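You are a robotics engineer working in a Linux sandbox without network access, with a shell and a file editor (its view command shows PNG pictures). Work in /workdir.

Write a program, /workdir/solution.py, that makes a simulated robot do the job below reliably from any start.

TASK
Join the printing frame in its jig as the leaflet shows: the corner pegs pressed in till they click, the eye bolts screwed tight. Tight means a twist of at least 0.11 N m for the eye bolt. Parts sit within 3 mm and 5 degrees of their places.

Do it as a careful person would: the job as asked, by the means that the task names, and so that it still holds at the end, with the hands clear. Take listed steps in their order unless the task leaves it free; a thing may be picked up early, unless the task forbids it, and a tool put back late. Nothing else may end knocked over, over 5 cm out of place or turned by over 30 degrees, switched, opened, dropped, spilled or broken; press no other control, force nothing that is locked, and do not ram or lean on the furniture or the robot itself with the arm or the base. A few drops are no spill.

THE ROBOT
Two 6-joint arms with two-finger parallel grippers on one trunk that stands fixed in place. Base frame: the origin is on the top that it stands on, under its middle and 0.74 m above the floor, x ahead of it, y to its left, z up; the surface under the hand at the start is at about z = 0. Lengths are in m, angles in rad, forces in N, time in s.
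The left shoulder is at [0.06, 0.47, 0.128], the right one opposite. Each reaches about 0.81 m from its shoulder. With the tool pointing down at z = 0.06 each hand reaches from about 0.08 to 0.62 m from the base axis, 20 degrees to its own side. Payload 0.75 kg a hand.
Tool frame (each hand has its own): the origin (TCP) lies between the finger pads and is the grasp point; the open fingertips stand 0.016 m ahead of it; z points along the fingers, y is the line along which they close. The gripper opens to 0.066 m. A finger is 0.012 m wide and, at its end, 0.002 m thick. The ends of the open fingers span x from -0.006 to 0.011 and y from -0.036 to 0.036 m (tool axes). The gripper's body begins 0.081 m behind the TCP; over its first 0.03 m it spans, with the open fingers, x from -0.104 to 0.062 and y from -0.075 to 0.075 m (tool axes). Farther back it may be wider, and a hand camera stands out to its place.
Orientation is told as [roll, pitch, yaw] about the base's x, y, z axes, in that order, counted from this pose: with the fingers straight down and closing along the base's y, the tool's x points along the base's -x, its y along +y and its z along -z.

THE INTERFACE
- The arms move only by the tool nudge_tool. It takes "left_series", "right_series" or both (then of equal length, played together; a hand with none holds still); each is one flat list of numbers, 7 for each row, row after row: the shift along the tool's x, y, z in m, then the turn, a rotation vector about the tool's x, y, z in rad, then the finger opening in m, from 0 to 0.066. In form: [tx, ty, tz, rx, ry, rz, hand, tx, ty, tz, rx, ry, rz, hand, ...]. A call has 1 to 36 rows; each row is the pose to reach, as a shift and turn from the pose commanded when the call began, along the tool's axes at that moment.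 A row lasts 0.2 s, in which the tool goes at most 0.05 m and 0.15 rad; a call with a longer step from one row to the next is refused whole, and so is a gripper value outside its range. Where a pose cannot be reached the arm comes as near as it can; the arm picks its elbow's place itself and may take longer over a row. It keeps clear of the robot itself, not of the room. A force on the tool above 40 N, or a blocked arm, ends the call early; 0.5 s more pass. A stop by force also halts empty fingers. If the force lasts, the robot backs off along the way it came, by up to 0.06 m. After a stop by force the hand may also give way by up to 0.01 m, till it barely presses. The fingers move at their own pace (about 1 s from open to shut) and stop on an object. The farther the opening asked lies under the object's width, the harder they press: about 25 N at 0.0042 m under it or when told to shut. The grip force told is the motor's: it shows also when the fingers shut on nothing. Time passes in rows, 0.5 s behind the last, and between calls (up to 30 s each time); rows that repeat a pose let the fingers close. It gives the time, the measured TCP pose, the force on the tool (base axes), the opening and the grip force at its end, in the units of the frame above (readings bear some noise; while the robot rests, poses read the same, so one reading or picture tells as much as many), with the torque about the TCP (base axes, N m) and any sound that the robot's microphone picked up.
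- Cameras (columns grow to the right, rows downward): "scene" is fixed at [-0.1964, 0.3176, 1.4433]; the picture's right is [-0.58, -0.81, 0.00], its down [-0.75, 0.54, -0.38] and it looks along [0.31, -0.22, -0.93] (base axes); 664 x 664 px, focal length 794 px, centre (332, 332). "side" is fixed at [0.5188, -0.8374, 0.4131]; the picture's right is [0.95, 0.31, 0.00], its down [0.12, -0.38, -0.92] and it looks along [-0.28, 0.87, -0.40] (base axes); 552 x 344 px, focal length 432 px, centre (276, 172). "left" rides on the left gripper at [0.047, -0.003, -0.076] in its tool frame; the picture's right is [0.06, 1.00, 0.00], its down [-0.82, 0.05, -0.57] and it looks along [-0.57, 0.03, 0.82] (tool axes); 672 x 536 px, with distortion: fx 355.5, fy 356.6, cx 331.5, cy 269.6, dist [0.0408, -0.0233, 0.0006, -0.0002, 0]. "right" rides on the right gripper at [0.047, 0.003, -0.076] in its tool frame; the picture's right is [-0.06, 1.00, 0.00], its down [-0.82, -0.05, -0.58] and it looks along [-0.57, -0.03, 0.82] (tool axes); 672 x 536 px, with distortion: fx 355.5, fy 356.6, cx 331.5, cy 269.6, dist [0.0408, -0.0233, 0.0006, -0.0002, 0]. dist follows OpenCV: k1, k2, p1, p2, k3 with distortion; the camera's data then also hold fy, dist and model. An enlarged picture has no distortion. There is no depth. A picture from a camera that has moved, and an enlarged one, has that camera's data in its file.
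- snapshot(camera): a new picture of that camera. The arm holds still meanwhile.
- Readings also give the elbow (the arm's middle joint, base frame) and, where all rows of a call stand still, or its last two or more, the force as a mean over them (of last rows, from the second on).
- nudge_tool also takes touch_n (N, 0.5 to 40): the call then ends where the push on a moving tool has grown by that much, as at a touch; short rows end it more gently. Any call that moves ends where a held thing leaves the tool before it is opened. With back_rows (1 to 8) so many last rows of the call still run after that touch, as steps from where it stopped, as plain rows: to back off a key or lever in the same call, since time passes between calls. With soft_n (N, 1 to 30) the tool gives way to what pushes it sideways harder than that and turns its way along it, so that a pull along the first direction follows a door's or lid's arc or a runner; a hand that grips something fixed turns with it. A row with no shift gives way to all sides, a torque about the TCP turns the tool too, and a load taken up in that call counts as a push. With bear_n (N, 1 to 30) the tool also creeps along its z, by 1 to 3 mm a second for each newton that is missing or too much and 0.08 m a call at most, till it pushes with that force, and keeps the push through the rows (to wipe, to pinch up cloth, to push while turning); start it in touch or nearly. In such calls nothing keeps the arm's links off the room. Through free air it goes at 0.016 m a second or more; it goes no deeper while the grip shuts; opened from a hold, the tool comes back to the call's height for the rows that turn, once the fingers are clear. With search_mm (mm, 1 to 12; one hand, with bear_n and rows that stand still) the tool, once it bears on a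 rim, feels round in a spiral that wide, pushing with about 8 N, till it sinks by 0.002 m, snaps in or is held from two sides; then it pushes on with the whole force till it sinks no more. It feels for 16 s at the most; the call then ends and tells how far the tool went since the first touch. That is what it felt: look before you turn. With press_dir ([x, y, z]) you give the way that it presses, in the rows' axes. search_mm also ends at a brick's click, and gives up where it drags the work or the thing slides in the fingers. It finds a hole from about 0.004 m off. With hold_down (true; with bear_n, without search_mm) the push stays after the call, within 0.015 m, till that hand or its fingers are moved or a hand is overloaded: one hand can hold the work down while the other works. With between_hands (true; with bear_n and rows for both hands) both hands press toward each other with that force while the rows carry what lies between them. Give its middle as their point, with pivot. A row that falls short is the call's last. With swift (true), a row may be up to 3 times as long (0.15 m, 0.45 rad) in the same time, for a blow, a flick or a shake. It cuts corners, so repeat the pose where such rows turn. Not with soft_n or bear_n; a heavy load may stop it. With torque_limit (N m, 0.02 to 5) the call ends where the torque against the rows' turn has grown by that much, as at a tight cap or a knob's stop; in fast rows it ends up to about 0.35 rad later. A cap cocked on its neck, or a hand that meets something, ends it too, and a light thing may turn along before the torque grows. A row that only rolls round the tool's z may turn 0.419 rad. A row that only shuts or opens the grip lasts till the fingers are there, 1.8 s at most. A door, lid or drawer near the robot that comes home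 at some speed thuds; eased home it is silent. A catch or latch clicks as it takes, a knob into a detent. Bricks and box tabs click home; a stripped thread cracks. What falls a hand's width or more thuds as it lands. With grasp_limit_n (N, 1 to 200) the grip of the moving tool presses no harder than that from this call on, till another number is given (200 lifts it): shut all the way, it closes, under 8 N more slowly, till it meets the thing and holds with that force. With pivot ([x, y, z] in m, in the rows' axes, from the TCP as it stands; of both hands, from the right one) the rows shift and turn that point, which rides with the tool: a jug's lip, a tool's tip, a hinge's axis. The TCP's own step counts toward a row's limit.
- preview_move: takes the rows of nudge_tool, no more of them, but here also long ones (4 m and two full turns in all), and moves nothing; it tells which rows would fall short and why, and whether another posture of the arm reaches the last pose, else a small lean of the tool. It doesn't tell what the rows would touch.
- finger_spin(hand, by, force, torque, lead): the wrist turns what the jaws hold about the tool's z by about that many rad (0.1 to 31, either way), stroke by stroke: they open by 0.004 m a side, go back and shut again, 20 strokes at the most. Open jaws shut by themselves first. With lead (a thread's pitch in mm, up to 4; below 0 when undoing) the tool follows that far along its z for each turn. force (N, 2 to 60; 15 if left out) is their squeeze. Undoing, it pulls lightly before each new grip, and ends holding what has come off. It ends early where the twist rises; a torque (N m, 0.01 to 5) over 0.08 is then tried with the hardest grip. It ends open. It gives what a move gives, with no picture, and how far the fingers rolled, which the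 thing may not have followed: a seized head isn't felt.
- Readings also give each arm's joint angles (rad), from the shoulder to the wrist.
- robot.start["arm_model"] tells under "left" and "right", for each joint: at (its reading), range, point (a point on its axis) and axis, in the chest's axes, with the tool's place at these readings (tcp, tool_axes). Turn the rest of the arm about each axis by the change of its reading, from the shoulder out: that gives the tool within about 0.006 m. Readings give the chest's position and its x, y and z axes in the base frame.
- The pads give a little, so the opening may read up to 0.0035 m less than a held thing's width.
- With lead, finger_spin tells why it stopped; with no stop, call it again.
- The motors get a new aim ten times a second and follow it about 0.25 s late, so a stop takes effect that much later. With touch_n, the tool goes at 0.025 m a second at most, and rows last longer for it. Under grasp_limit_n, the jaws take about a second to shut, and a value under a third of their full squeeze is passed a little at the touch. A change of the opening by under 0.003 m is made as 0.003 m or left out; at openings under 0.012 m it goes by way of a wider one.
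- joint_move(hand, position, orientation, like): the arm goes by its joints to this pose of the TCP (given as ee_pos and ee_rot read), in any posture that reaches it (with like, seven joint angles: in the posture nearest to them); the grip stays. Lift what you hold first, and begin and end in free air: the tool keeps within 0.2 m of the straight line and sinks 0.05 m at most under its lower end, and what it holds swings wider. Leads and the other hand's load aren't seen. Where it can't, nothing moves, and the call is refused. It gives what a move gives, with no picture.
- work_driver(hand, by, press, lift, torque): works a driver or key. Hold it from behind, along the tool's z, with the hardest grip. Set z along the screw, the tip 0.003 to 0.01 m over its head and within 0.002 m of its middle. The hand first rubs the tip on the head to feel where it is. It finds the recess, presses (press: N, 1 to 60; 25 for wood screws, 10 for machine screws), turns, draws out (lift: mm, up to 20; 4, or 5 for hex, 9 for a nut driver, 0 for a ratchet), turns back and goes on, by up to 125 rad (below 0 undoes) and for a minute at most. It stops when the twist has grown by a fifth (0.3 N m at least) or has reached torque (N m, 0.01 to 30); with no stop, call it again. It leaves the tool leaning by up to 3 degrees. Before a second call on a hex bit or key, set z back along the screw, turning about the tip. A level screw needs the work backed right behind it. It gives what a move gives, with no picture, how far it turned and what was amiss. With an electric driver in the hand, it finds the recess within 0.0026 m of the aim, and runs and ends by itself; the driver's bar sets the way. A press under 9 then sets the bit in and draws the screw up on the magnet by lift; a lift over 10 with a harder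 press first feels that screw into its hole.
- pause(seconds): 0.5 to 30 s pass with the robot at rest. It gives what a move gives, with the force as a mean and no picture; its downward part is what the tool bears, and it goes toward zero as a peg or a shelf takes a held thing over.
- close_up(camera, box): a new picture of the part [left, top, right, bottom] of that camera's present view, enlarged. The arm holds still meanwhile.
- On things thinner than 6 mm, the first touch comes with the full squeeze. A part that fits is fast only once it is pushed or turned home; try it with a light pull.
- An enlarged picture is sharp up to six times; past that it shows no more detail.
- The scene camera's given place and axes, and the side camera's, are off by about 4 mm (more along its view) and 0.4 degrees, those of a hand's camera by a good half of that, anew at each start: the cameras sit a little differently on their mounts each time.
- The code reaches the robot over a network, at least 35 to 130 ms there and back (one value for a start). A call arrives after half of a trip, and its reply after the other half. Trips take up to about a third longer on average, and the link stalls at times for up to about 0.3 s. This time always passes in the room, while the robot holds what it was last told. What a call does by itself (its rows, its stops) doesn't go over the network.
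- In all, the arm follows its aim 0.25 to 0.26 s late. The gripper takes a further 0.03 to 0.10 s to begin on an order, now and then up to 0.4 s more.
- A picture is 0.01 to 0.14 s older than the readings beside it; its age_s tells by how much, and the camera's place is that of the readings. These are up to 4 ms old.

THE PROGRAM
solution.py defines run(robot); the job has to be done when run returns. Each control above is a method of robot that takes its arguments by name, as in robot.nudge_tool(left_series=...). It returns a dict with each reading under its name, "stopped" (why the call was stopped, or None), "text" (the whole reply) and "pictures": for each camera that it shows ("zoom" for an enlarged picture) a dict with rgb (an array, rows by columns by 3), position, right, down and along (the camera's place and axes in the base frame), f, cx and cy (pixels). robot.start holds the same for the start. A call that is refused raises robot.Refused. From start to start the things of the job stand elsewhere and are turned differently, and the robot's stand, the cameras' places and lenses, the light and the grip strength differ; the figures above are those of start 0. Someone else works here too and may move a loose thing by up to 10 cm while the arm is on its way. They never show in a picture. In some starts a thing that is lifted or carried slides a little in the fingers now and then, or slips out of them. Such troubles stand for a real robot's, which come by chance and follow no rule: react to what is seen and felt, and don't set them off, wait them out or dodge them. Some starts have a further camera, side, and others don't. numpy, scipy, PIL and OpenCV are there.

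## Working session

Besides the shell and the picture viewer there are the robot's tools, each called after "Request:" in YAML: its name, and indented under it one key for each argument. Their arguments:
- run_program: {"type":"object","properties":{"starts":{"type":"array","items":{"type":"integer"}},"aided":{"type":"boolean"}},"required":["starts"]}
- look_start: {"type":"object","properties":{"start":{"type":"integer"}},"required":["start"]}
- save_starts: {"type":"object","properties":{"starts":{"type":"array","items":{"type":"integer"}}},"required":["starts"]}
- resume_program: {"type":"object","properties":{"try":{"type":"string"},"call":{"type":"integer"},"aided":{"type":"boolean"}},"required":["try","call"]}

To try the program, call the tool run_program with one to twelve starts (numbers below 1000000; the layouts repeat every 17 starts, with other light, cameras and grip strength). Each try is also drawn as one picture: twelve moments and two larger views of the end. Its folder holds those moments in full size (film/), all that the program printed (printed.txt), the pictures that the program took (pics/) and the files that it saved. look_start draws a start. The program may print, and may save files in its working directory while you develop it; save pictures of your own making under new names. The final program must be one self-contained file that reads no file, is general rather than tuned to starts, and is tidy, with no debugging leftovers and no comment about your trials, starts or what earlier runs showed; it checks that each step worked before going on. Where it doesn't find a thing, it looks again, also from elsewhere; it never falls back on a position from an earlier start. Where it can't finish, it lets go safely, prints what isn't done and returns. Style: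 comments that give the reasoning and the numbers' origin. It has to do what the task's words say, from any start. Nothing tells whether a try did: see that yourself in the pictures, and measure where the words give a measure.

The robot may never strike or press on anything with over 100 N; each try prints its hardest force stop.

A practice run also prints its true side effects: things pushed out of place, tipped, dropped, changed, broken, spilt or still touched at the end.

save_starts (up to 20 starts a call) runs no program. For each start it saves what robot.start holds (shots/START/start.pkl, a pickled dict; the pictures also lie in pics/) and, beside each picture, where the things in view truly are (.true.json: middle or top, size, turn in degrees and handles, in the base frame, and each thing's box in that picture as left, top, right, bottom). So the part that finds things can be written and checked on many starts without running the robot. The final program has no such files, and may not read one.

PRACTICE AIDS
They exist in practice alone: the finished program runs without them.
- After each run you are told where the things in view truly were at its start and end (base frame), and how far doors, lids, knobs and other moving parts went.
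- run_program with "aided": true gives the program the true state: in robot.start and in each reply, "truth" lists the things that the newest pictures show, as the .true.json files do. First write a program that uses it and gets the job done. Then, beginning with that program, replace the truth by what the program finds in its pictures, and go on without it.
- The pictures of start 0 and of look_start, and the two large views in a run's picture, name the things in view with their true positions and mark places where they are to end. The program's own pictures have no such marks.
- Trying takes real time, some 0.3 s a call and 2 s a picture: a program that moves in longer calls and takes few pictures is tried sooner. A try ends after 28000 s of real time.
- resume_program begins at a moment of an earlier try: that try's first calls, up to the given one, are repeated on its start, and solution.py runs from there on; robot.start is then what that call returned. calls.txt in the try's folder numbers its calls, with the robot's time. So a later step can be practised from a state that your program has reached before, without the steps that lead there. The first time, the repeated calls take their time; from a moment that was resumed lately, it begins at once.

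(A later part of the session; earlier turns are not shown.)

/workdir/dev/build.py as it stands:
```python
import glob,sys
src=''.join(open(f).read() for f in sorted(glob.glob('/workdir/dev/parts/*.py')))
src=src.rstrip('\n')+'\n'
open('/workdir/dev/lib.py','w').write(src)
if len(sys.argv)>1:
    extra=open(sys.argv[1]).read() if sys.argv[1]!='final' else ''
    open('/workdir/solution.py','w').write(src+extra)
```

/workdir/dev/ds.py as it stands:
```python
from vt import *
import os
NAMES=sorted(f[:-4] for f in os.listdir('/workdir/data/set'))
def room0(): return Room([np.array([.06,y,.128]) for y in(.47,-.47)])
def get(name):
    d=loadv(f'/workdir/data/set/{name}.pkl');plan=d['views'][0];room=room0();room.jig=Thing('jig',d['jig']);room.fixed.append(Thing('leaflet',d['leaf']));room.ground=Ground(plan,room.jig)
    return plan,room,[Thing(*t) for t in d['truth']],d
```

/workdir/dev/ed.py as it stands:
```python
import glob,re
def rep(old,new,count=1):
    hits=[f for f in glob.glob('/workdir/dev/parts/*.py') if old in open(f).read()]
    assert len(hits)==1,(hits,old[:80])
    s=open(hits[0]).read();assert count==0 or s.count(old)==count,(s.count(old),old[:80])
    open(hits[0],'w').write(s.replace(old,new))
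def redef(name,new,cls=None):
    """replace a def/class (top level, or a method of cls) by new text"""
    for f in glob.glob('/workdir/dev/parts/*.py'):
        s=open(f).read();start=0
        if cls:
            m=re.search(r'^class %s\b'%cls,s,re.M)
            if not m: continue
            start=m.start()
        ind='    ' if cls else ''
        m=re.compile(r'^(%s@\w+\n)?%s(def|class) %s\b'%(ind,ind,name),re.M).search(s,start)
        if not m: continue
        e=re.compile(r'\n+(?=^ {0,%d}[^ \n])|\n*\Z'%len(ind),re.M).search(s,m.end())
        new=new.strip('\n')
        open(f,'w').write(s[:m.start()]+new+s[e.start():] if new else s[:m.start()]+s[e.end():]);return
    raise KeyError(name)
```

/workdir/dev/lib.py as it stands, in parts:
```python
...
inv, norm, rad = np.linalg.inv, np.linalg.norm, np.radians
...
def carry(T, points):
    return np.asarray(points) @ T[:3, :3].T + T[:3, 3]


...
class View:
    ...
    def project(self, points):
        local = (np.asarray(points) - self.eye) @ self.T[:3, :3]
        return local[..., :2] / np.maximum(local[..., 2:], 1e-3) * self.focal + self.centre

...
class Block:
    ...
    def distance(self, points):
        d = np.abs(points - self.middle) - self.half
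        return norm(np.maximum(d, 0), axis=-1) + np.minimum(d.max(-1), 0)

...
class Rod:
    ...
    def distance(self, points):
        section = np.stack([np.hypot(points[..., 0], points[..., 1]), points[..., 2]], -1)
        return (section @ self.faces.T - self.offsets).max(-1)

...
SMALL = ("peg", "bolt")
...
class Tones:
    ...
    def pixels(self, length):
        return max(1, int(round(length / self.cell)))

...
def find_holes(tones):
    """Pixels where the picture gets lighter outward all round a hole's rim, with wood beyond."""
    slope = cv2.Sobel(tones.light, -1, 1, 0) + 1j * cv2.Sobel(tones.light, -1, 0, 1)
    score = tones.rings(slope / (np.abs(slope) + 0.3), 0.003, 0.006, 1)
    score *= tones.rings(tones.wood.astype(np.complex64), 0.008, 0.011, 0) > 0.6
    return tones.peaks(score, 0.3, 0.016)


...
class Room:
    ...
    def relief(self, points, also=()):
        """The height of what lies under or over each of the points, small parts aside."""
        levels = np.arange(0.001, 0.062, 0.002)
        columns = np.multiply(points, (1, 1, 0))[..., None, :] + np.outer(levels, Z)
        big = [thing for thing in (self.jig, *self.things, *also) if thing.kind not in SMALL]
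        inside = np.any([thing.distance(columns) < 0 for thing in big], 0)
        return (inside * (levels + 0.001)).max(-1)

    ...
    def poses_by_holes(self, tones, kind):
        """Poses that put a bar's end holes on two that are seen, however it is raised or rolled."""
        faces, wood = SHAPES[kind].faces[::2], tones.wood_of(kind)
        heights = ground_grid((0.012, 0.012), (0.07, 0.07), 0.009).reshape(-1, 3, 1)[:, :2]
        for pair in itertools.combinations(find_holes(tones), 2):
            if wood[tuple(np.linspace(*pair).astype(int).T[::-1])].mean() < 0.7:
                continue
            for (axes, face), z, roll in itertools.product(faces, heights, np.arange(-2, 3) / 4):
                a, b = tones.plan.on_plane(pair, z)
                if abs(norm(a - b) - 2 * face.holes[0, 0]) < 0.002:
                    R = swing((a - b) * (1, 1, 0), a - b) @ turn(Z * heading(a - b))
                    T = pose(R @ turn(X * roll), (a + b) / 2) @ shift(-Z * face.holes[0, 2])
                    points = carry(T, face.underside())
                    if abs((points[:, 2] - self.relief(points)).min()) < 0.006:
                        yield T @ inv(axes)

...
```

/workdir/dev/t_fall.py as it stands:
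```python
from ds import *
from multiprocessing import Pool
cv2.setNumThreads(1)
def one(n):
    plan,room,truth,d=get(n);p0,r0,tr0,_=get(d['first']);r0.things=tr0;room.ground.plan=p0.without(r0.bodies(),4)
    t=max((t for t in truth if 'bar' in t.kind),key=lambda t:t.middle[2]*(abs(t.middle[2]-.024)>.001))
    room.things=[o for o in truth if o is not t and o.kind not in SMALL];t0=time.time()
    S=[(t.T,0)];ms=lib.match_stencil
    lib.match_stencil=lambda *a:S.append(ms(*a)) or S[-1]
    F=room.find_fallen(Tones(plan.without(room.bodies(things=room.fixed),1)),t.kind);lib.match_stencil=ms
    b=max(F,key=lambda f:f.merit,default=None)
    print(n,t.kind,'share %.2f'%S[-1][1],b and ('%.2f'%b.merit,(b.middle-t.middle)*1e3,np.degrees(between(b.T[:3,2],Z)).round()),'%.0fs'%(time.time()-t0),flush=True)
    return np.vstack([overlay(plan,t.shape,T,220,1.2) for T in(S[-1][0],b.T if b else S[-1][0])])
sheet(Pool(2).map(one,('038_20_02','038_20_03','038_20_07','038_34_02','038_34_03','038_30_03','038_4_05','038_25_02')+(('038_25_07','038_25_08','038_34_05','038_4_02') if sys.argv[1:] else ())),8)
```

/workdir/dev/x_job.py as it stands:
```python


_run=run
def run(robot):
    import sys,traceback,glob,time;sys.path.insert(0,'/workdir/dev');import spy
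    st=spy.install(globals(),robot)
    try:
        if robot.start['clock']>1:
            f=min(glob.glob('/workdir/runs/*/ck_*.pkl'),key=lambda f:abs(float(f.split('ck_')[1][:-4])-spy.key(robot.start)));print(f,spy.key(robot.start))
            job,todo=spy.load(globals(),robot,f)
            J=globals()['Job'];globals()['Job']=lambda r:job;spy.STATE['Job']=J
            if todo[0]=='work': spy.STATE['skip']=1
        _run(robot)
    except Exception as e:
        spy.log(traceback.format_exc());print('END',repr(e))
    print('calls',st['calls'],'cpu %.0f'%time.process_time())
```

View /tmp/a.png

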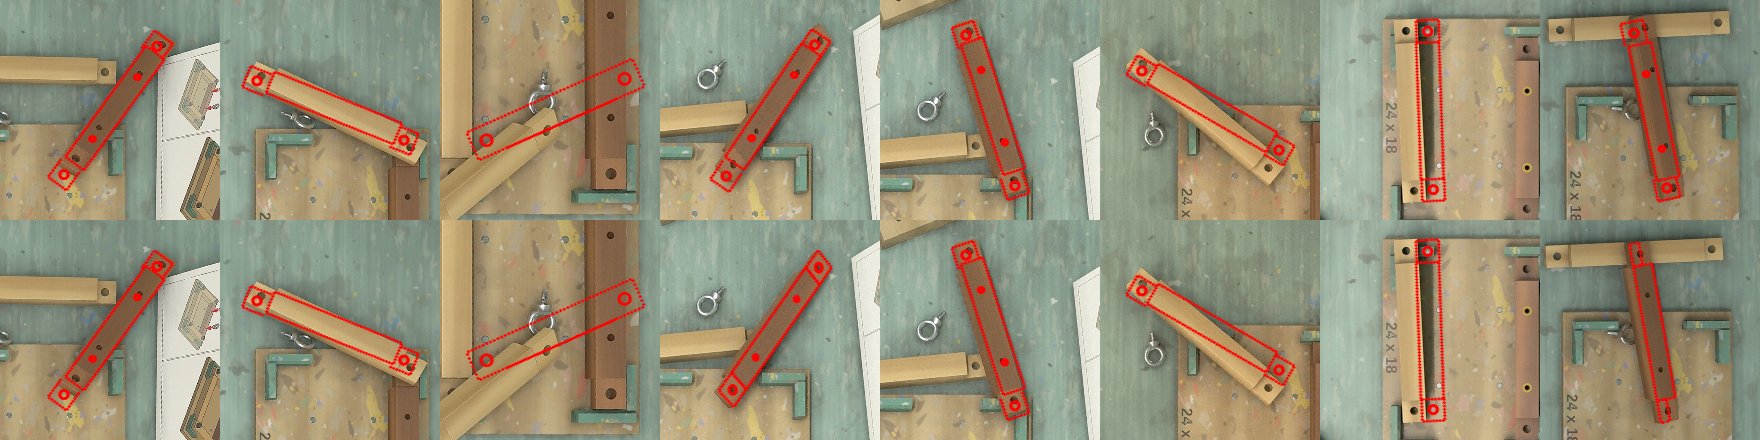

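```bash
kill -- -$(cat /tmp/bash_jobs.1000/7e68c3a64a68/pid); cd /workdir/dev; cat > e_tmp.py <<'EOF'
from ed import *
rep('''        for pair in itertools.combinations(find_holes(tones), 2):
''','''        known = [tones.plan.project(carry(t.T, h[:3])) for t in self.things for h in t.shape.holes]
        holes = [hole for hole in find_holes(tones)
                 if all(norm(hole - other) > tones.pixels(0.004) for other in known)]
        for pair in itertools.combinations(holes[:6], 2):
''')
rep('''        big = [thing for thing in (self.jig, *self.things, *also) if thing.kind not in SMALL]
        inside = np.any([thing.distance(columns) < 0 for thing in big], 0)
''','''        near = [thing for thing in (*self.things, *also)
                if thing.kind not in SMALL and thing.distance(columns[..., 15, :]).min() < 0.031]
        inside = np.any([thing.distance(columns) < 0 for thing in (self.jig, *near)], 0)
''')
EOF
./py e_tmp.py; ./py build.py x_job.py; timeout 500 ./py t_fall.py all
```

```text
038_20_02 dark bar share 0.00 ('1.58', array([-1.08, -0.59,  2.29]), np.float64(164.0)) 1s
038_20_07 short bar share 0.00 ('1.65', array([-1.2 ,  0.2 ,  1.75]), np.float64(30.0)) 6s
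038_34_02 dark bar share 0.00 ('1.59', array([ 0.96,  1.21, -3.27]), np.float64(155.0)) 2s
038_34_03 dark bar share 0.00 ('1.67', array([ 0.28,  0.44, -0.49]), np.float64(173.0)) 2s
038_20_03 pale bar share 0.00 ('1.65', array([-1.47, -1.56,  5.  ]), np.float64(8.0)) 13s
038_30_03 pale bar share 0.00 ('1.62', array([ 0.17, -0.79,  1.61]), np.float64(1.0)) 13s
038_4_05 pale bar share 0.00 ('1.36', array([ 1.25, -0.01, 15.38]), np.float64(10.0)) 14s
038_25_02 dark bar share 0.00 ('1.57', array([-0.93,  0.46,  3.01]), np.float64(165.0)) 6s
038_25_07 dark bar share 0.80 ('1.67', array([ 1.23, -0.37, -1.78]), np.float64(92.0)) 18s
038_34_05 dark bar share 0.92 ('1.65', array([-0.19,  0.81, -0.29]), np.float64(91.0)) 16s
038_25_08 dark bar share 0.93 ('1.57', array([0.41, 0.31, 0.89]), np.float64(88.0)) 14s
038_4_02 pale bar share 0.69 ('1.67', array([ 0.92, -0.23,  0.24]), np.float64(94.0)) 19s
```

```bash
cd /workdir/dev; timeout 560 ./py t_set.py K $(ls ../data/set | grep _01 | sed 's/.pkl//') | grep '|' | sed 's/clutter\[[^]]*\]//g' | cut -c1-200; ./py build.py final; cp -r parts ../data/parts_v6; grep -c spy ../solution.py; wc -l ../solution.py
```

```text
033_10_01 11s  | peg m0.93 e0 a1.56 | peg m0.92 e1 a2.22 | bolt m0.90 e2 a0.09
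033_1_01 6s  | peg m1.16 e6 a1.09 | peg* m0.65 e6 a2.37
033_2_01 10s  | peg m0.88 e0 a2.22 | bolt* m0.75 e13 a0.30
033_3_01 6s  | bolt* m1.07 e2 a0.14
033_4_01 7s  | bolt m1.01 e4 a0.51 | peg m0.95 e0 a0.89 | peg m0.91 e1 a1.50
038_20_01 9s  | bolt* m1.07 e1 a0.12
038_24_01 8s  | bolt m0.97 e2 a0.04
038_25_01 7s  | peg m0.99 e1 a2.19
038_26_01 7s  | peg m0.96 e1 a1.55
038_4_01 7s  | bolt m1.01 e3 a0.51 | peg m0.95 e0 a0.89 | peg m0.94 e1 a1.52
K01 5s  | peg m1.19 e6 a1.08
K02 10s  | peg m0.91 e0 a2.21 | bolt* m0.79 e13 a0.28
K03 6s  | bolt* m1.25 e2 a0.13
K04 8s  | bolt* m1.16 e2 a0.05 | peg m0.95 e0 a0.88 | peg m0.92 e1 a1.50
K05 7s  | bolt* m0.99 e1 a0.44
K06 25s  | bolt m0.92 e2 a0.03
K10 10s  | peg m0.88 e1 a2.22 | bolt m0.82 e2 a0.11
K12 20s  | bolt holder m1.62 e24 a0.00 | short bar m1.61 e13 a0.10 | pale bar m1.60 e48 a0.01 | short bar m1.59 e111 a0.01 | peg holder m1.36 e121 a0.00 | dark bar m1.58 e37 a0.01 | bolt m1.34 e24 a0.
K14 5s  | peg m1.16 e7 a1.20
0
2664 ../solution.py
```

Request:
run_program:
  starts: [100,101,102,103,104,105,106,107,108,109,110,114]

```text
start 100: the program ran to its end; ended at 1757 s after 1358 calls; force stops 0; side effects: none; picture: runs/039_start100/film.png
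truly, at the start (base frame, m): pale long bar middle [0.526, 0.427, 0.012], turned -121.0 degrees; dark long bar middle [0.256, 0.625, 0.012], turned -14.0 degrees; short bar middle [0.376, -0.063, 0.012], turned -34.0 degrees; short bar middle [0.168, -0.327, 0.012], turned -106.0 degrees; corner peg middle [0.156, -0.127, 0.008], turned 87.0 degrees; corner peg middle [0.29, -0.248, 0.008], turned -59.0 degrees; corner peg middle [0.12, -0.059, 0.008], turned 107.0 degrees; corner peg middle [0.329, -0.317, 0.008], turned -103.0 degrees; eye bolt middle [0.114, 0.33, 0.007], turned -118.0 degrees; eye bolt middle [0.389, 0.1, 0.019], turned -35.0 degrees; lid middle [0.62, -0.46, 0.081], turned -80.0 degrees; empty brown ink tub middle [0.62, -0.46, 0.041], turned -80.0 degrees; peg holder middle [0.252, -0.212, 0.015], turned -78.0 degrees; eye bolt holder middle [0.285, 0.52, 0.012], turned -90.0 degrees; frame leaflet middle [0.593, 0.068, 0.133], turned -88.0 degrees
truly, at the end (base frame, m): pale long bar middle [0.211, 0.15, 0.024], turned 90.0 degrees; dark long bar middle [0.361, 0.149, 0.024], turned -90.0 degrees; short bar middle [0.286, 0.255, 0.024], turned -90.0 degrees; short bar middle [0.285, 0.045, 0.024], turned -90.0 degrees; corner peg middle [0.211, 0.255, 0.031], turned 81.0 degrees; corner peg middle [0.36, 0.044, 0.031], turned -8.0 degrees; corner peg middle [0.361, 0.254, 0.031], turned -164.0 degrees; corner peg middle [0.21, 0.045, 0.031], turned -162.0 degrees; eye bolt middle [0.36, 0.099, 0.046], turned 121.0 degrees; eye bolt middle [0.361, 0.199, 0.046], turned -14.0 degrees; eye bolt holder middle [0.285, 0.52, 0.012], turned -90.0 degrees; lid middle [0.62, -0.46, 0.081], turned -80.0 degrees; empty brown ink tub middle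 [0.62, -0.46, 0.041], turned -80.0 degrees; peg holder middle [0.252, -0.212, 0.015], turned -78.0 degrees
Setback: the near left peg doesn't stand in its hole.
Setback: the fingers missed a peg.
Setback: the fingers missed a peg.
Setback: a peg has slipped from the fingers.
Setback: the right arm can't reach there.
The frame is joined.

start 101: the program ran to its end; ended at 1401 s after 1093 calls; force stops 0; side effects: none; picture: runs/039_start101/film.png
truly, at the start (base frame, m): pale long bar middle [0.309, 0.363, 0.012], turned 0.0 degrees; dark long bar middle [0.465, 0.433, 0.012], turned 175.0 degrees; short bar middle [0.262, -0.097, 0.012], turned -90.0 degrees; short bar middle [0.123, -0.297, 0.012], turned 95.0 degrees; corner peg middle [0.421, -0.204, 0.008], turned 85.0 degrees; corner peg middle [0.241, -0.275, 0.008], turned -114.0 degrees; corner peg middle [0.435, 0.032, 0.008], turned 153.0 degrees; corner peg middle [0.362, -0.303, 0.008], turned 88.0 degrees; eye bolt middle [0.387, 0.566, 0.007], turned 39.0 degrees; eye bolt middle [0.348, 0.195, 0.019], turned 149.0 degrees; peg holder middle [0.285, -0.22, 0.015], turned -90.0 degrees; frame leaflet middle [0.601, 0.168, 0.133], turned -90.0 degrees; eye bolt holder middle [0.285, 0.52, 0.012], turned -90.0 degrees
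truly, at the end (base frame, m): pale long bar middle [0.21, 0.15, 0.024], turned 90.0 degrees; dark long bar middle [0.36, 0.151, 0.024], turned -91.0 degrees; short bar middle [0.285, 0.255, 0.024], turned -90.0 degrees; short bar middle [0.284, 0.046, 0.024], turned 90.0 degrees; corner peg middle [0.21, 0.255, 0.031], turned -113.0 degrees; corner peg middle [0.359, 0.046, 0.031], turned -171.0 degrees; corner peg middle [0.361, 0.256, 0.031], turned -141.0 degrees; corner peg middle [0.209, 0.045, 0.031], turned 179.0 degrees; eye bolt middle [0.359, 0.101, 0.046], turned -1.0 degrees; eye bolt middle [0.36, 0.201, 0.046], turned 0.0 degrees; eye bolt holder middle [0.285, 0.52, 0.012], turned -90.0 degrees; lid middle [0.62, -0.46, 0.081], turned -80.0 degrees; peg holder middle [0.285, -0.22, 0.015], turned -90.0 degrees; empty brown ink tub middle [0.62, -0.46, 0.041], turned -80.0 degrees; frame leaflet middle [0.601, 0.168, 0.133], turned -90.0 degrees
Setback: a pale bar isn't where it was.
The frame is joined.

start 102: the program ran to its end; ended at 1799 s after 1379 calls; force stops 0; side effects: none; picture: runs/039_start102/film.png
truly, at the start (base frame, m): pale long bar middle [0.223, 0.27, 0.012], turned 6.0 degrees; dark long bar middle [0.315, 0.394, 0.012], turned 0.0 degrees; short bar middle [0.297, -0.386, 0.012], turned -95.0 degrees; short bar middle [0.297, -0.127, 0.012], turned 55.0 degrees; corner peg middle [0.407, -0.278, 0.008], turned -36.0 degrees; corner peg middle [0.414, -0.029, 0.008], turned 23.0 degrees; corner peg middle [0.13, -0.183, 0.008], turned -117.0 degrees; corner peg middle [0.302, -0.218, 0.008], turned 6.0 degrees; eye bolt middle [0.324, 0.518, 0.007], turned -46.0 degrees; eye bolt middle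 [0.268, 0.338, 0.007], turned -46.0 degrees; peg holder middle [0.285, -0.27, 0.015], turned -90.0 degrees; frame leaflet middle [0.574, 0.197, 0.133], turned -84.0 degrees; eye bolt holder middle [0.251, 0.482, 0.012], turned -68.0 degrees
truly, at the end (base frame, m): pale long bar middle [0.21, 0.101, 0.024], turned 90.0 degrees; dark long bar middle [0.36, 0.1, 0.024], turned 90.0 degrees; short bar middle [0.284, -0.005, 0.024], turned -90.0 degrees; short bar middle [0.286, 0.206, 0.024], turned 90.0 degrees; corner peg middle [0.209, -0.004, 0.031], turned -153.0 degrees; corner peg middle [0.361, 0.205, 0.031], turned 159.0 degrees; corner peg middle [0.21, 0.206, 0.032], turned -81.0 degrees; corner peg middle [0.359, -0.005, 0.031], turned 180.0 degrees; eye bolt middle [0.36, 0.05, 0.046], turned 0.0 degrees; eye bolt middle [0.361, 0.15, 0.046], turned -15.0 degrees; eye bolt holder middle [0.25, 0.481, 0.012], turned -68.0 degrees; peg holder middle [0.285, -0.27, 0.015], turned -90.0 degrees; lid middle [0.62, -0.51, 0.081], turned -80.0 degrees; empty brown ink tub middle [0.62, -0.51, 0.041], turned -80.0 degrees; frame leaflet middle [0.574, 0.197, 0.133], turned -84.0 degrees
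Setback: the dark long bar has come to lie beside its place.
Setback: the left short bar has come to lie beside its place.
Setback: the left short bar has come to lie beside its place.
Setback: the left short bar has come to lie beside its place.
Setback: the left short bar has come to lie beside its place.
The frame is joined.

start 103: the program ran to its end; ended at 1334 s after 975 calls; force stops 0; side effects: none; picture: runs/039_start103/film.png
truly, at the start (base frame, m): pale long bar middle [0.227, 0.207, 0.012], turned 179.0 degrees; dark long bar middle [0.272, 0.298, 0.012], turned 6.0 degrees; short bar middle [0.365, -0.206, 0.012], turned -92.0 degrees; short bar middle [0.278, -0.273, 0.012], turned -99.0 degrees; corner peg middle [0.196, -0.148, 0.008], turned 42.0 degrees; corner peg middle [0.474, -0.381, 0.008], turned -36.0 degrees; corner peg middle [0.213, -0.109, 0.014], turned -178.0 degrees; corner peg middle [0.229, -0.16, 0.008], turned -108.0 degrees; eye bolt middle [0.291, -0.072, 0.019], turned 26.0 degrees; eye bolt middle [0.286, 0.446, 0.007], turned 160.0 degrees; peg holder middle [0.335, -0.37, 0.015], turned -90.0 degrees; frame leaflet middle [0.581, -0.008, 0.133], turned -89.0 degrees; eye bolt holder middle [0.335, 0.37, 0.012], turned -90.0 degrees
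truly, at the end (base frame, m): pale long bar middle [0.259, 0.0, 0.024], turned 90.0 degrees; dark long bar middle [0.41, -0.001, 0.024], turned -90.0 degrees; short bar middle [0.335, 0.105, 0.024], turned -90.0 degrees; short bar middle [0.334, -0.105, 0.024], turned -90.0 degrees; corner peg middle [0.26, 0.105, 0.031], turned -135.0 degrees; corner peg middle [0.259, -0.105, 0.031], turned 127.0 degrees; corner peg middle [0.41, 0.104, 0.031], turned -141.0 degrees; corner peg middle [0.409, -0.106, 0.031], turned -142.0 degrees; eye bolt middle [0.41, 0.049, 0.046], turned 15.0 degrees; eye bolt middle [0.409, -0.051, 0.046], turned 15.0 degrees; peg holder middle [0.335, -0.37, 0.015], turned -90.0 degrees; eye bolt holder middle [0.335, 0.37, 0.012], turned -90.0 degrees; lid middle [0.67, -0.61, 0.081], turned -80.0 degrees; empty brown ink tub middle [0.67, -0.61, 0.041], turned -80.0 degrees
The frame is joined.

start 104: the program ran to its end; ended at 1726 s after 1157 calls; force stops 0; side effects: none; picture: runs/039_start104/film.png
truly, at the start (base frame, m): pale long bar middle [0.234, 0.162, 0.012], turned 176.0 degrees; dark long bar middle [0.305, 0.246, 0.012], turned -2.0 degrees; short bar middle [0.143, -0.201, 0.012], turned -114.0 degrees; short bar middle [0.03, -0.316, 0.012], turned 77.0 degrees; corner peg middle [0.328, -0.288, 0.008], turned -31.0 degrees; corner peg middle [0.281, -0.463, 0.008], turned 77.0 degrees; corner peg middle [0.455, -0.375, 0.008], turned -99.0 degrees; corner peg middle [0.325, -0.471, 0.008], turned 143.0 degrees; eye bolt middle [0.393, 0.196, 0.007], turned -83.0 degrees; eye bolt middle [0.317, 0.097, 0.015], turned 153.0 degrees; frame leaflet middle [0.583, -0.116, 0.133], turned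 -87.0 degrees; peg holder middle [0.285, -0.42, 0.015], turned -90.0 degrees; eye bolt holder middle [0.285, 0.32, 0.012], turned -90.0 degrees
truly, at the end (base frame, m): pale long bar middle [0.21, -0.05, 0.024], turned 90.0 degrees; dark long bar middle [0.361, -0.049, 0.024], turned -90.0 degrees; short bar middle [0.286, 0.056, 0.024], turned -90.0 degrees; short bar middle [0.286, -0.154, 0.024], turned -90.0 degrees; corner peg middle [0.361, 0.056, 0.031], turned -42.0 degrees; corner peg middle [0.361, -0.154, 0.031], turned -85.0 degrees; corner peg middle [0.21, 0.055, 0.031], turned -155.0 degrees; corner peg middle [0.21, -0.155, 0.031], turned 127.0 degrees; eye bolt middle [0.361, 0.001, 0.046], turned 59.0 degrees; eye bolt middle [0.361, -0.099, 0.046], turned 46.0 degrees; peg holder middle [0.285, -0.42, 0.015], turned -90.0 degrees; eye bolt holder middle [0.285, 0.32, 0.012], turned -90.0 degrees; lid middle [0.62, -0.66, 0.081], turned -80.0 degrees; empty brown ink tub middle [0.62, -0.66, 0.041], turned -80.0 degrees; frame leaflet middle [0.583, -0.116, 0.133], turned -87.0 degrees
Setback: a bolt isn't where it was.
Setback: a bolt isn't where it was.
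Setback: a bolt isn't where it was.
Setback: a bolt is missing.
The frame is joined.

start 105: the program ran to its end; ended at 1534 s after 999 calls; force stops 0; side effects: none; picture: runs/039_start105/film.png
truly, at the start (base frame, m): pale long bar middle [0.318, 0.215, 0.012], turned -1.0 degrees; dark long bar middle [0.335, 0.292, 0.012], turned 11.0 degrees; short bar middle [0.101, -0.287, 0.012], turned 79.0 degrees; short bar middle [0.47, -0.274, 0.012], turned 81.0 degrees; corner peg middle [0.381, -0.179, 0.008], turned -150.0 degrees; corner peg middle [0.299, -0.182, 0.008], turned -80.0 degrees; corner peg middle [0.333, -0.433, 0.008], turned -125.0 degrees; corner peg middle [0.427, -0.464, 0.008], turned -17.0 degrees; eye bolt middle [0.279, 0.158, 0.009], turned 54.0 degrees; eye bolt middle [0.349, -0.026, 0.019], turned -2.0 degrees; frame leaflet middle [0.589, 0.02, 0.133], turned -91.0 degrees; peg holder middle [0.335, -0.37, 0.015], turned -90.0 degrees; eye bolt holder middle [0.335, 0.37, 0.012], turned -90.0 degrees
truly, at the end (base frame, m): pale long bar middle [0.26, 0.001, 0.024], turned 90.0 degrees; dark long bar middle [0.41, -0.001, 0.024], turned -90.0 degrees; short bar middle [0.335, -0.106, 0.024], turned 90.0 degrees; short bar middle [0.335, 0.105, 0.024], turned -91.0 degrees; corner peg middle [0.196, 0.109, 0.009], turned -159.0 degrees; corner peg middle [0.41, 0.104, 0.031], turned -81.0 degrees; corner peg middle [0.26, 0.106, 0.031], turned -47.0 degrees; corner peg middle [0.41, -0.106, 0.031], turned 138.0 degrees; eye bolt middle [0.279, 0.158, 0.009], turned 54.0 degrees; eye bolt middle [0.349, -0.026, 0.019], turned -2.0 degrees; peg holder middle [0.335, -0.37, 0.015], turned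 -90.0 degrees; eye bolt holder middle [0.335, 0.37, 0.012], turned -90.0 degrees; lid middle [0.67, -0.61, 0.081], turned -80.0 degrees; empty brown ink tub middle [0.67, -0.61, 0.041], turned -80.0 degrees
Setback: the right short bar has come to lie beside its place.
Setback: a peg has tipped in the fingers.
Setback: a peg isn't where it was.
Setback: a peg has tipped in the fingers.
Setback: a peg isn't where it was.
Setback: no hand can get near enough to look.
Setback: no hand can get near enough to look.
Setback: no hand can get near enough to look.
Setback: no hand can get near enough to look.
Setback: no hand can get near enough to look.
Setback: no hand can get near enough to look.
Setback: no hand can get near enough to look.
Setback: no hand can get near enough to look.
Setback: no hand can get near enough to look.
Setback: no hand can get near enough to look.
Setback: no hand can get near enough to look.
Not done: near right peg, left eye bolt, right eye bolt.

start 106: the program ran to its end; ended at 1638 s after 1272 calls; force stops 0; side effects: none; picture: runs/039_start106/film.png
truly, at the start (base frame, m): pale long bar middle [0.187, 0.095, 0.012], turned -172.0 degrees; dark long bar middle [0.52, 0.189, 0.012], turned -6.0 degrees; short bar middle [0.173, -0.294, 0.012], turned -142.0 degrees; short bar middle [0.449, -0.357, 0.012], turned 1.0 degrees; corner peg middle [0.392, -0.327, 0.008], turned 67.0 degrees; corner peg middle [0.218, -0.477, 0.008], turned 169.0 degrees; corner peg middle [0.27, -0.571, 0.008], turned -106.0 degrees; corner peg middle [0.311, -0.323, 0.008], turned -45.0 degrees; eye bolt middle [0.433, 0.277, 0.007], turned -131.0 degrees; eye bolt middle [0.428, 0.061, 0.011], turned 0.0 degrees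; peg holder middle [0.331, -0.504, 0.015], turned -92.0 degrees; eye bolt holder middle [0.335, 0.27, 0.012], turned -90.0 degrees; frame leaflet middle [0.611, -0.183, 0.133], turned -90.0 degrees
truly, at the end (base frame, m): pale long bar middle [0.259, -0.101, 0.024], turned 90.0 degrees; dark long bar middle [0.409, -0.101, 0.024], turned -90.0 degrees; short bar middle [0.334, 0.004, 0.024], turned 90.0 degrees; short bar middle [0.334, -0.206, 0.024], turned -90.0 degrees; corner peg middle [0.41, 0.004, 0.031], turned -173.0 degrees; corner peg middle [0.409, -0.206, 0.031], turned 49.0 degrees; corner peg middle [0.259, -0.206, 0.031], turned 123.0 degrees; corner peg middle [0.26, 0.004, 0.031], turned 164.0 degrees; eye bolt middle [0.409, -0.151, 0.046], turned 45.0 degrees; eye bolt middle [0.409, -0.051, 0.046], turned 43.0 degrees; peg holder middle [0.334, -0.505, 0.015], turned -92.0 degrees; eye bolt holder middle [0.335, 0.27, 0.012], turned -90.0 degrees; frame leaflet middle [0.611, -0.183, 0.133], turned -90.0 degrees; lid middle [0.67, -0.71, 0.081], turned -80.0 degrees
Setback: a peg had to be drawn into the open.
Setback: a peg had to be drawn into the open.
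Setback: a peg had to be drawn into the open.
The frame is joined.

start 107: the program ran to its end; ended at 1902 s after 1374 calls; force stops 0; side effects: none; picture: runs/039_start107/film.png
truly, at the start (base frame, m): pale long bar middle [0.362, 0.29, 0.012], turned -2.0 degrees; dark long bar middle [0.371, 0.389, 0.012], turned -11.0 degrees; short bar middle [0.474, 0.036, 0.012], turned -176.0 degrees; short bar middle [0.158, -0.332, 0.012], turned -103.0 degrees; corner peg middle [0.204, 0.054, 0.008], turned -77.0 degrees; corner peg middle [0.352, -0.133, 0.008], turned 67.0 degrees; corner peg middle [0.128, -0.197, 0.008], turned 12.0 degrees; corner peg middle [0.376, -0.337, 0.008], turned 33.0 degrees; eye bolt middle [0.397, 0.053, 0.019], turned 118.0 degrees; eye bolt middle [0.209, 0.174, 0.009], turned 172.0 degrees; peg holder middle [0.217, -0.219, 0.015], turned -82.0 degrees; frame leaflet middle [0.634, 0.058, 0.133], turned -95.0 degrees; eye bolt holder middle [0.335, 0.47, 0.012], turned -90.0 degrees
truly, at the end (base frame, m): pale long bar middle [0.26, 0.101, 0.024], turned 90.0 degrees; dark long bar middle [0.41, 0.1, 0.024], turned 89.0 degrees; short bar middle [0.335, 0.205, 0.024], turned -90.0 degrees; short bar middle [0.334, -0.005, 0.024], turned -90.0 degrees; corner peg middle [0.411, 0.205, 0.031], turned 99.0 degrees; corner peg middle [0.261, 0.206, 0.031], turned -100.0 degrees; corner peg middle [0.259, -0.004, 0.031], turned -179.0 degrees; corner peg middle [0.409, -0.005, 0.032], turned 162.0 degrees; eye bolt middle [0.41, 0.15, 0.046], turned 14.0 degrees; eye bolt middle [0.409, 0.05, 0.046], turned 1.0 degrees; eye bolt holder middle [0.335, 0.47, 0.012], turned -90.0 degrees; peg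 holder middle [0.217, -0.219, 0.015], turned -82.0 degrees; lid middle [0.67, -0.51, 0.081], turned -80.0 degrees; empty brown ink tub middle [0.67, -0.51, 0.041], turned -80.0 degrees
Setback: a short bar won't go into the jig.
Setback: a bolt isn't where it was.
Setback: a bolt is missing.
Setback: a bolt is missing.
The frame is joined.

start 108: the program ran to its end; ended at 1399 s after 1012 calls; force stops 0; side effects: none; picture: runs/039_start108/film.png
truly, at the start (base frame, m): pale long bar middle [0.303, 0.221, 0.012], turned -1.0 degrees; dark long bar middle [0.262, 0.278, 0.012], turned -2.0 degrees; short bar middle [0.178, -0.192, 0.012], turned -101.0 degrees; short bar middle [0.467, -0.266, 0.012], turned -119.0 degrees; corner peg middle [0.289, -0.43, 0.008], turned -157.0 degrees; corner peg middle [0.321, -0.171, 0.008], turned 123.0 degrees; corner peg middle [0.187, -0.267, 0.008], turned 12.0 degrees; corner peg middle [0.406, -0.165, 0.008], turned -20.0 degrees; eye bolt middle [0.446, 0.389, 0.007], turned -99.0 degrees; eye bolt middle [0.359, 0.427, 0.007], turned 46.0 degrees; peg holder middle [0.335, -0.37, 0.015], turned -90.0 degrees; frame leaflet middle [0.576, 0.114, 0.133], turned -90.0 degrees; eye bolt holder middle [0.335, 0.37, 0.012], turned -90.0 degrees; lid middle [0.67, -0.61, 0.081], turned -80.0 degrees
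truly, at the end (base frame, m): pale long bar middle [0.26, -0.001, 0.024], turned 90.0 degrees; dark long bar middle [0.41, -0.001, 0.024], turned 89.0 degrees; short bar middle [0.336, 0.105, 0.024], turned -90.0 degrees; short bar middle [0.334, -0.106, 0.024], turned -90.0 degrees; corner peg middle [0.259, -0.106, 0.031], turned 143.0 degrees; corner peg middle [0.26, 0.104, 0.031], turned -143.0 degrees; corner peg middle [0.409, -0.106, 0.031], turned -33.0 degrees; corner peg middle [0.411, 0.104, 0.031], turned -70.0 degrees; eye bolt middle [0.41, 0.049, 0.046], turned -60.0 degrees; eye bolt middle [0.409, -0.051, 0.046], turned 0.0 degrees; peg holder middle [0.335, -0.37, 0.015], turned -90.0 degrees; eye bolt holder middle [0.335, 0.37, 0.012], turned -90.0 degrees; lid middle [0.67, -0.61, 0.081], turned -80.0 degrees; empty brown ink tub middle [0.67, -0.61, 0.041], turned -80.0 degrees; frame leaflet middle [0.576, 0.114, 0.133], turned -90.0 degrees
Setback: a peg has slipped from the fingers.
Setback: a bolt has slipped from the fingers.
The frame is joined.

start 109: the program ran to its end; ended at 1282 s after 976 calls; force stops 0; side effects: none; picture: runs/039_start109/film.png
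truly, at the start (base frame, m): pale long bar middle [0.225, 0.202, 0.012], turned 171.0 degrees; dark long bar middle [0.226, 0.29, 0.012], turned 170.0 degrees; short bar middle [0.134, -0.146, 0.012], turned 82.0 degrees; short bar middle [0.232, -0.254, 0.012], turned -65.0 degrees; corner peg middle [0.481, -0.197, 0.008], turned -38.0 degrees; corner peg middle [0.396, -0.324, 0.008], turned -56.0 degrees; corner peg middle [0.355, -0.452, 0.008], turned 134.0 degrees; corner peg middle [0.444, -0.312, 0.008], turned -167.0 degrees; eye bolt middle [0.411, 0.03, 0.019], turned 16.0 degrees; eye bolt middle [0.44, 0.434, 0.007], turned -57.0 degrees; peg holder middle [0.335, -0.37, 0.015], turned -90.0 degrees; frame leaflet middle [0.585, 0.102, 0.133], turned -84.0 degrees; lid middle [0.67, -0.61, 0.081], turned -80.0 degrees; empty brown ink tub middle [0.67, -0.61, 0.041], turned -80.0 degrees; eye bolt holder middle [0.335, 0.37, 0.012], turned -90.0 degrees
truly, at the end (base frame, m): pale long bar middle [0.259, 0.0, 0.024], turned 90.0 degrees; dark long bar middle [0.409, -0.001, 0.024], turned 89.0 degrees; short bar middle [0.335, 0.105, 0.024], turned 90.0 degrees; short bar middle [0.334, -0.105, 0.024], turned -90.0 degrees; corner peg middle [0.411, 0.104, 0.031], turned -89.0 degrees; corner peg middle [0.26, 0.105, 0.031], turned -143.0 degrees; corner peg middle [0.259, -0.105, 0.031], turned 133.0 degrees; corner peg middle [0.408, -0.106, 0.032], turned 136.0 degrees; eye bolt middle [0.41, 0.049, 0.046], turned -1.0 degrees; eye bolt middle [0.409, -0.051, 0.046], turned 45.0 degrees; peg holder middle [0.335, -0.37, 0.015], turned -90.0 degrees; eye bolt holder middle [0.335, 0.37, 0.012], turned -90.0 degrees; lid middle [0.67, -0.61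, 0.081], turned -80.0 degrees; empty brown ink tub middle [0.67, -0.61, 0.041], turned -80.0 degrees
The frame is joined.

start 110: the program ran to its end; ended at 1750 s after 1804 calls; force stops 0; side effects: none; picture: runs/039_start110/film.png
truly, at the start (base frame, m): pale long bar middle [0.319, 0.222, 0.012], turned 4.0 degrees; dark long bar middle [0.364, 0.291, 0.012], turned -1.0 degrees; short bar middle [0.127, -0.168, 0.012], turned -127.0 degrees; short bar middle [0.44, -0.258, 0.012], turned -110.0 degrees; corner peg middle [0.496, -0.138, 0.008], turned 36.0 degrees; corner peg middle [0.203, -0.346, 0.008], turned 95.0 degrees; corner peg middle [0.407, -0.381, 0.008], turned 40.0 degrees; corner peg middle [0.423, -0.465, 0.008], turned -100.0 degrees; eye bolt middle [0.334, 0.1, 0.019], turned 86.0 degrees; eye bolt middle [0.4, 0.444, 0.007], turned 32.0 degrees; peg holder middle [0.39, -0.346, 0.015], turned -89.0 degrees; frame leaflet middle [0.634, 0.058, 0.133], turned -93.0 degrees; eye bolt holder middle [0.335, 0.37, 0.012], turned -90.0 degrees
truly, at the end (base frame, m): pale long bar middle [0.26, 0.0, 0.024], turned 90.0 degrees; dark long bar middle [0.41, 0.0, 0.024], turned 89.0 degrees; short bar middle [0.336, 0.105, 0.024], turned -90.0 degrees; short bar middle [0.334, -0.105, 0.024], turned -90.0 degrees; corner peg middle [0.411, 0.105, 0.031], turned -142.0 degrees; corner peg middle [0.26, 0.105, 0.031], turned -161.0 degrees; corner peg middle [0.409, -0.105, 0.031], turned 129.0 degrees; corner peg middle [0.259, -0.105, 0.031], turned 131.0 degrees; eye bolt middle [0.41, 0.05, 0.046], turned -46.0 degrees; eye bolt middle [0.409, -0.05, 0.046], turned -1.0 degrees; eye bolt holder middle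 [0.335, 0.37, 0.012], turned -90.0 degrees; peg holder middle [0.39, -0.346, 0.015], turned -89.0 degrees; lid middle [0.67, -0.61, 0.081], turned -80.0 degrees; empty brown ink tub middle [0.67, -0.61, 0.041], turned -80.0 degrees
Setback: a peg has slipped from the fingers.
Setback: a peg had to be drawn into the open.
Setback: a peg has slipped from the fingers.
The frame is joined.

start 114: the program ran to its end; ended at 1338 s after 966 calls; force stops 0; side effects: none; picture: runs/039_start114/film.png
truly, at the start (base frame, m): pale long bar middle [0.328, 0.285, 0.012], turned 167.0 degrees; dark long bar middle [0.282, 0.366, 0.012], turned -1.0 degrees; short bar middle [0.345, -0.133, 0.012], turned -92.0 degrees; short bar middle [0.356, -0.232, 0.012], turned 82.0 degrees; corner peg middle [0.132, -0.239, 0.008], turned 160.0 degrees; corner peg middle [0.373, -0.36, 0.008], turned 134.0 degrees; corner peg middle [0.201, -0.274, 0.008], turned -161.0 degrees; corner peg middle [0.439, -0.035, 0.008], turned 81.0 degrees; eye bolt middle [0.232, 0.148, 0.019], turned 128.0 degrees; eye bolt middle [0.337, 0.509, 0.007], turned -167.0 degrees; peg holder middle [0.285, -0.32, 0.015], turned -90.0 degrees; frame leaflet middle [0.581, 0.029, 0.133], turned -91.0 degrees; eye bolt holder middle [0.273, 0.464, 0.012], turned -76.0 degrees
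truly, at the end (base frame, m): pale long bar middle [0.21, 0.05, 0.024], turned 90.0 degrees; dark long bar middle [0.361, 0.051, 0.024], turned 90.0 degrees; short bar middle [0.286, 0.156, 0.024], turned 90.0 degrees; short bar middle [0.286, -0.055, 0.024], turned -90.0 degrees; corner peg middle [0.211, 0.155, 0.031], turned -127.0 degrees; corner peg middle [0.21, -0.055, 0.031], turned 161.0 degrees; corner peg middle [0.361, -0.054, 0.031], turned -26.0 degrees; corner peg middle [0.361, 0.156, 0.031], turned -85.0 degrees; eye bolt middle [0.361, 0.101, 0.046], turned 1.0 degrees; eye bolt middle [0.361, 0.001, 0.046], turned 121.0 degrees; eye bolt holder middle [0.273, 0.464, 0.012], turned -76.0 degrees; peg holder middle [0.285, -0.32, 0.015], turned -90.0 degrees; lid middle [0.62, -0.56, 0.081], turned -80.0 degrees; empty brown ink tub middle [0.62, -0.56, 0.041], turned -80.0 degrees
Setback: a short bar isn't where it was.
The frame is joined.
```

```bash
cd /workdir; ls; ls runs | tail -15; cat runs/039_start105/printed.txt
```

```text
data
dev
pics
runs
shots
solution.py
start0
038_start33
038_start34
038_start4
039_start100
039_start101
039_start102
039_start103
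039_start104
039_start105
039_start106
039_start107
039_start108
039_start109
039_start110
039_start114
Setback: the right short bar has come to lie beside its place.
Setback: a peg has tipped in the fingers.
Setback: a peg isn't where it was.
Setback: a peg has tipped in the fingers.
Setback: a peg isn't where it was.
Setback: no hand can get near enough to look.
Setback: no hand can get near enough to look.
Setback: no hand can get near enough to look.
Setback: no hand can get near enough to look.
Setback: no hand can get near enough to look.
Setback: no hand can get near enough to look.
Setback: no hand can get near enough to look.
Setback: no hand can get near enough to look.
Setback: no hand can get near enough to look.
Setback: no hand can get near enough to look.
Setback: no hand can get near enough to look.
Not done: near right peg, left eye bolt, right eye bolt.
```

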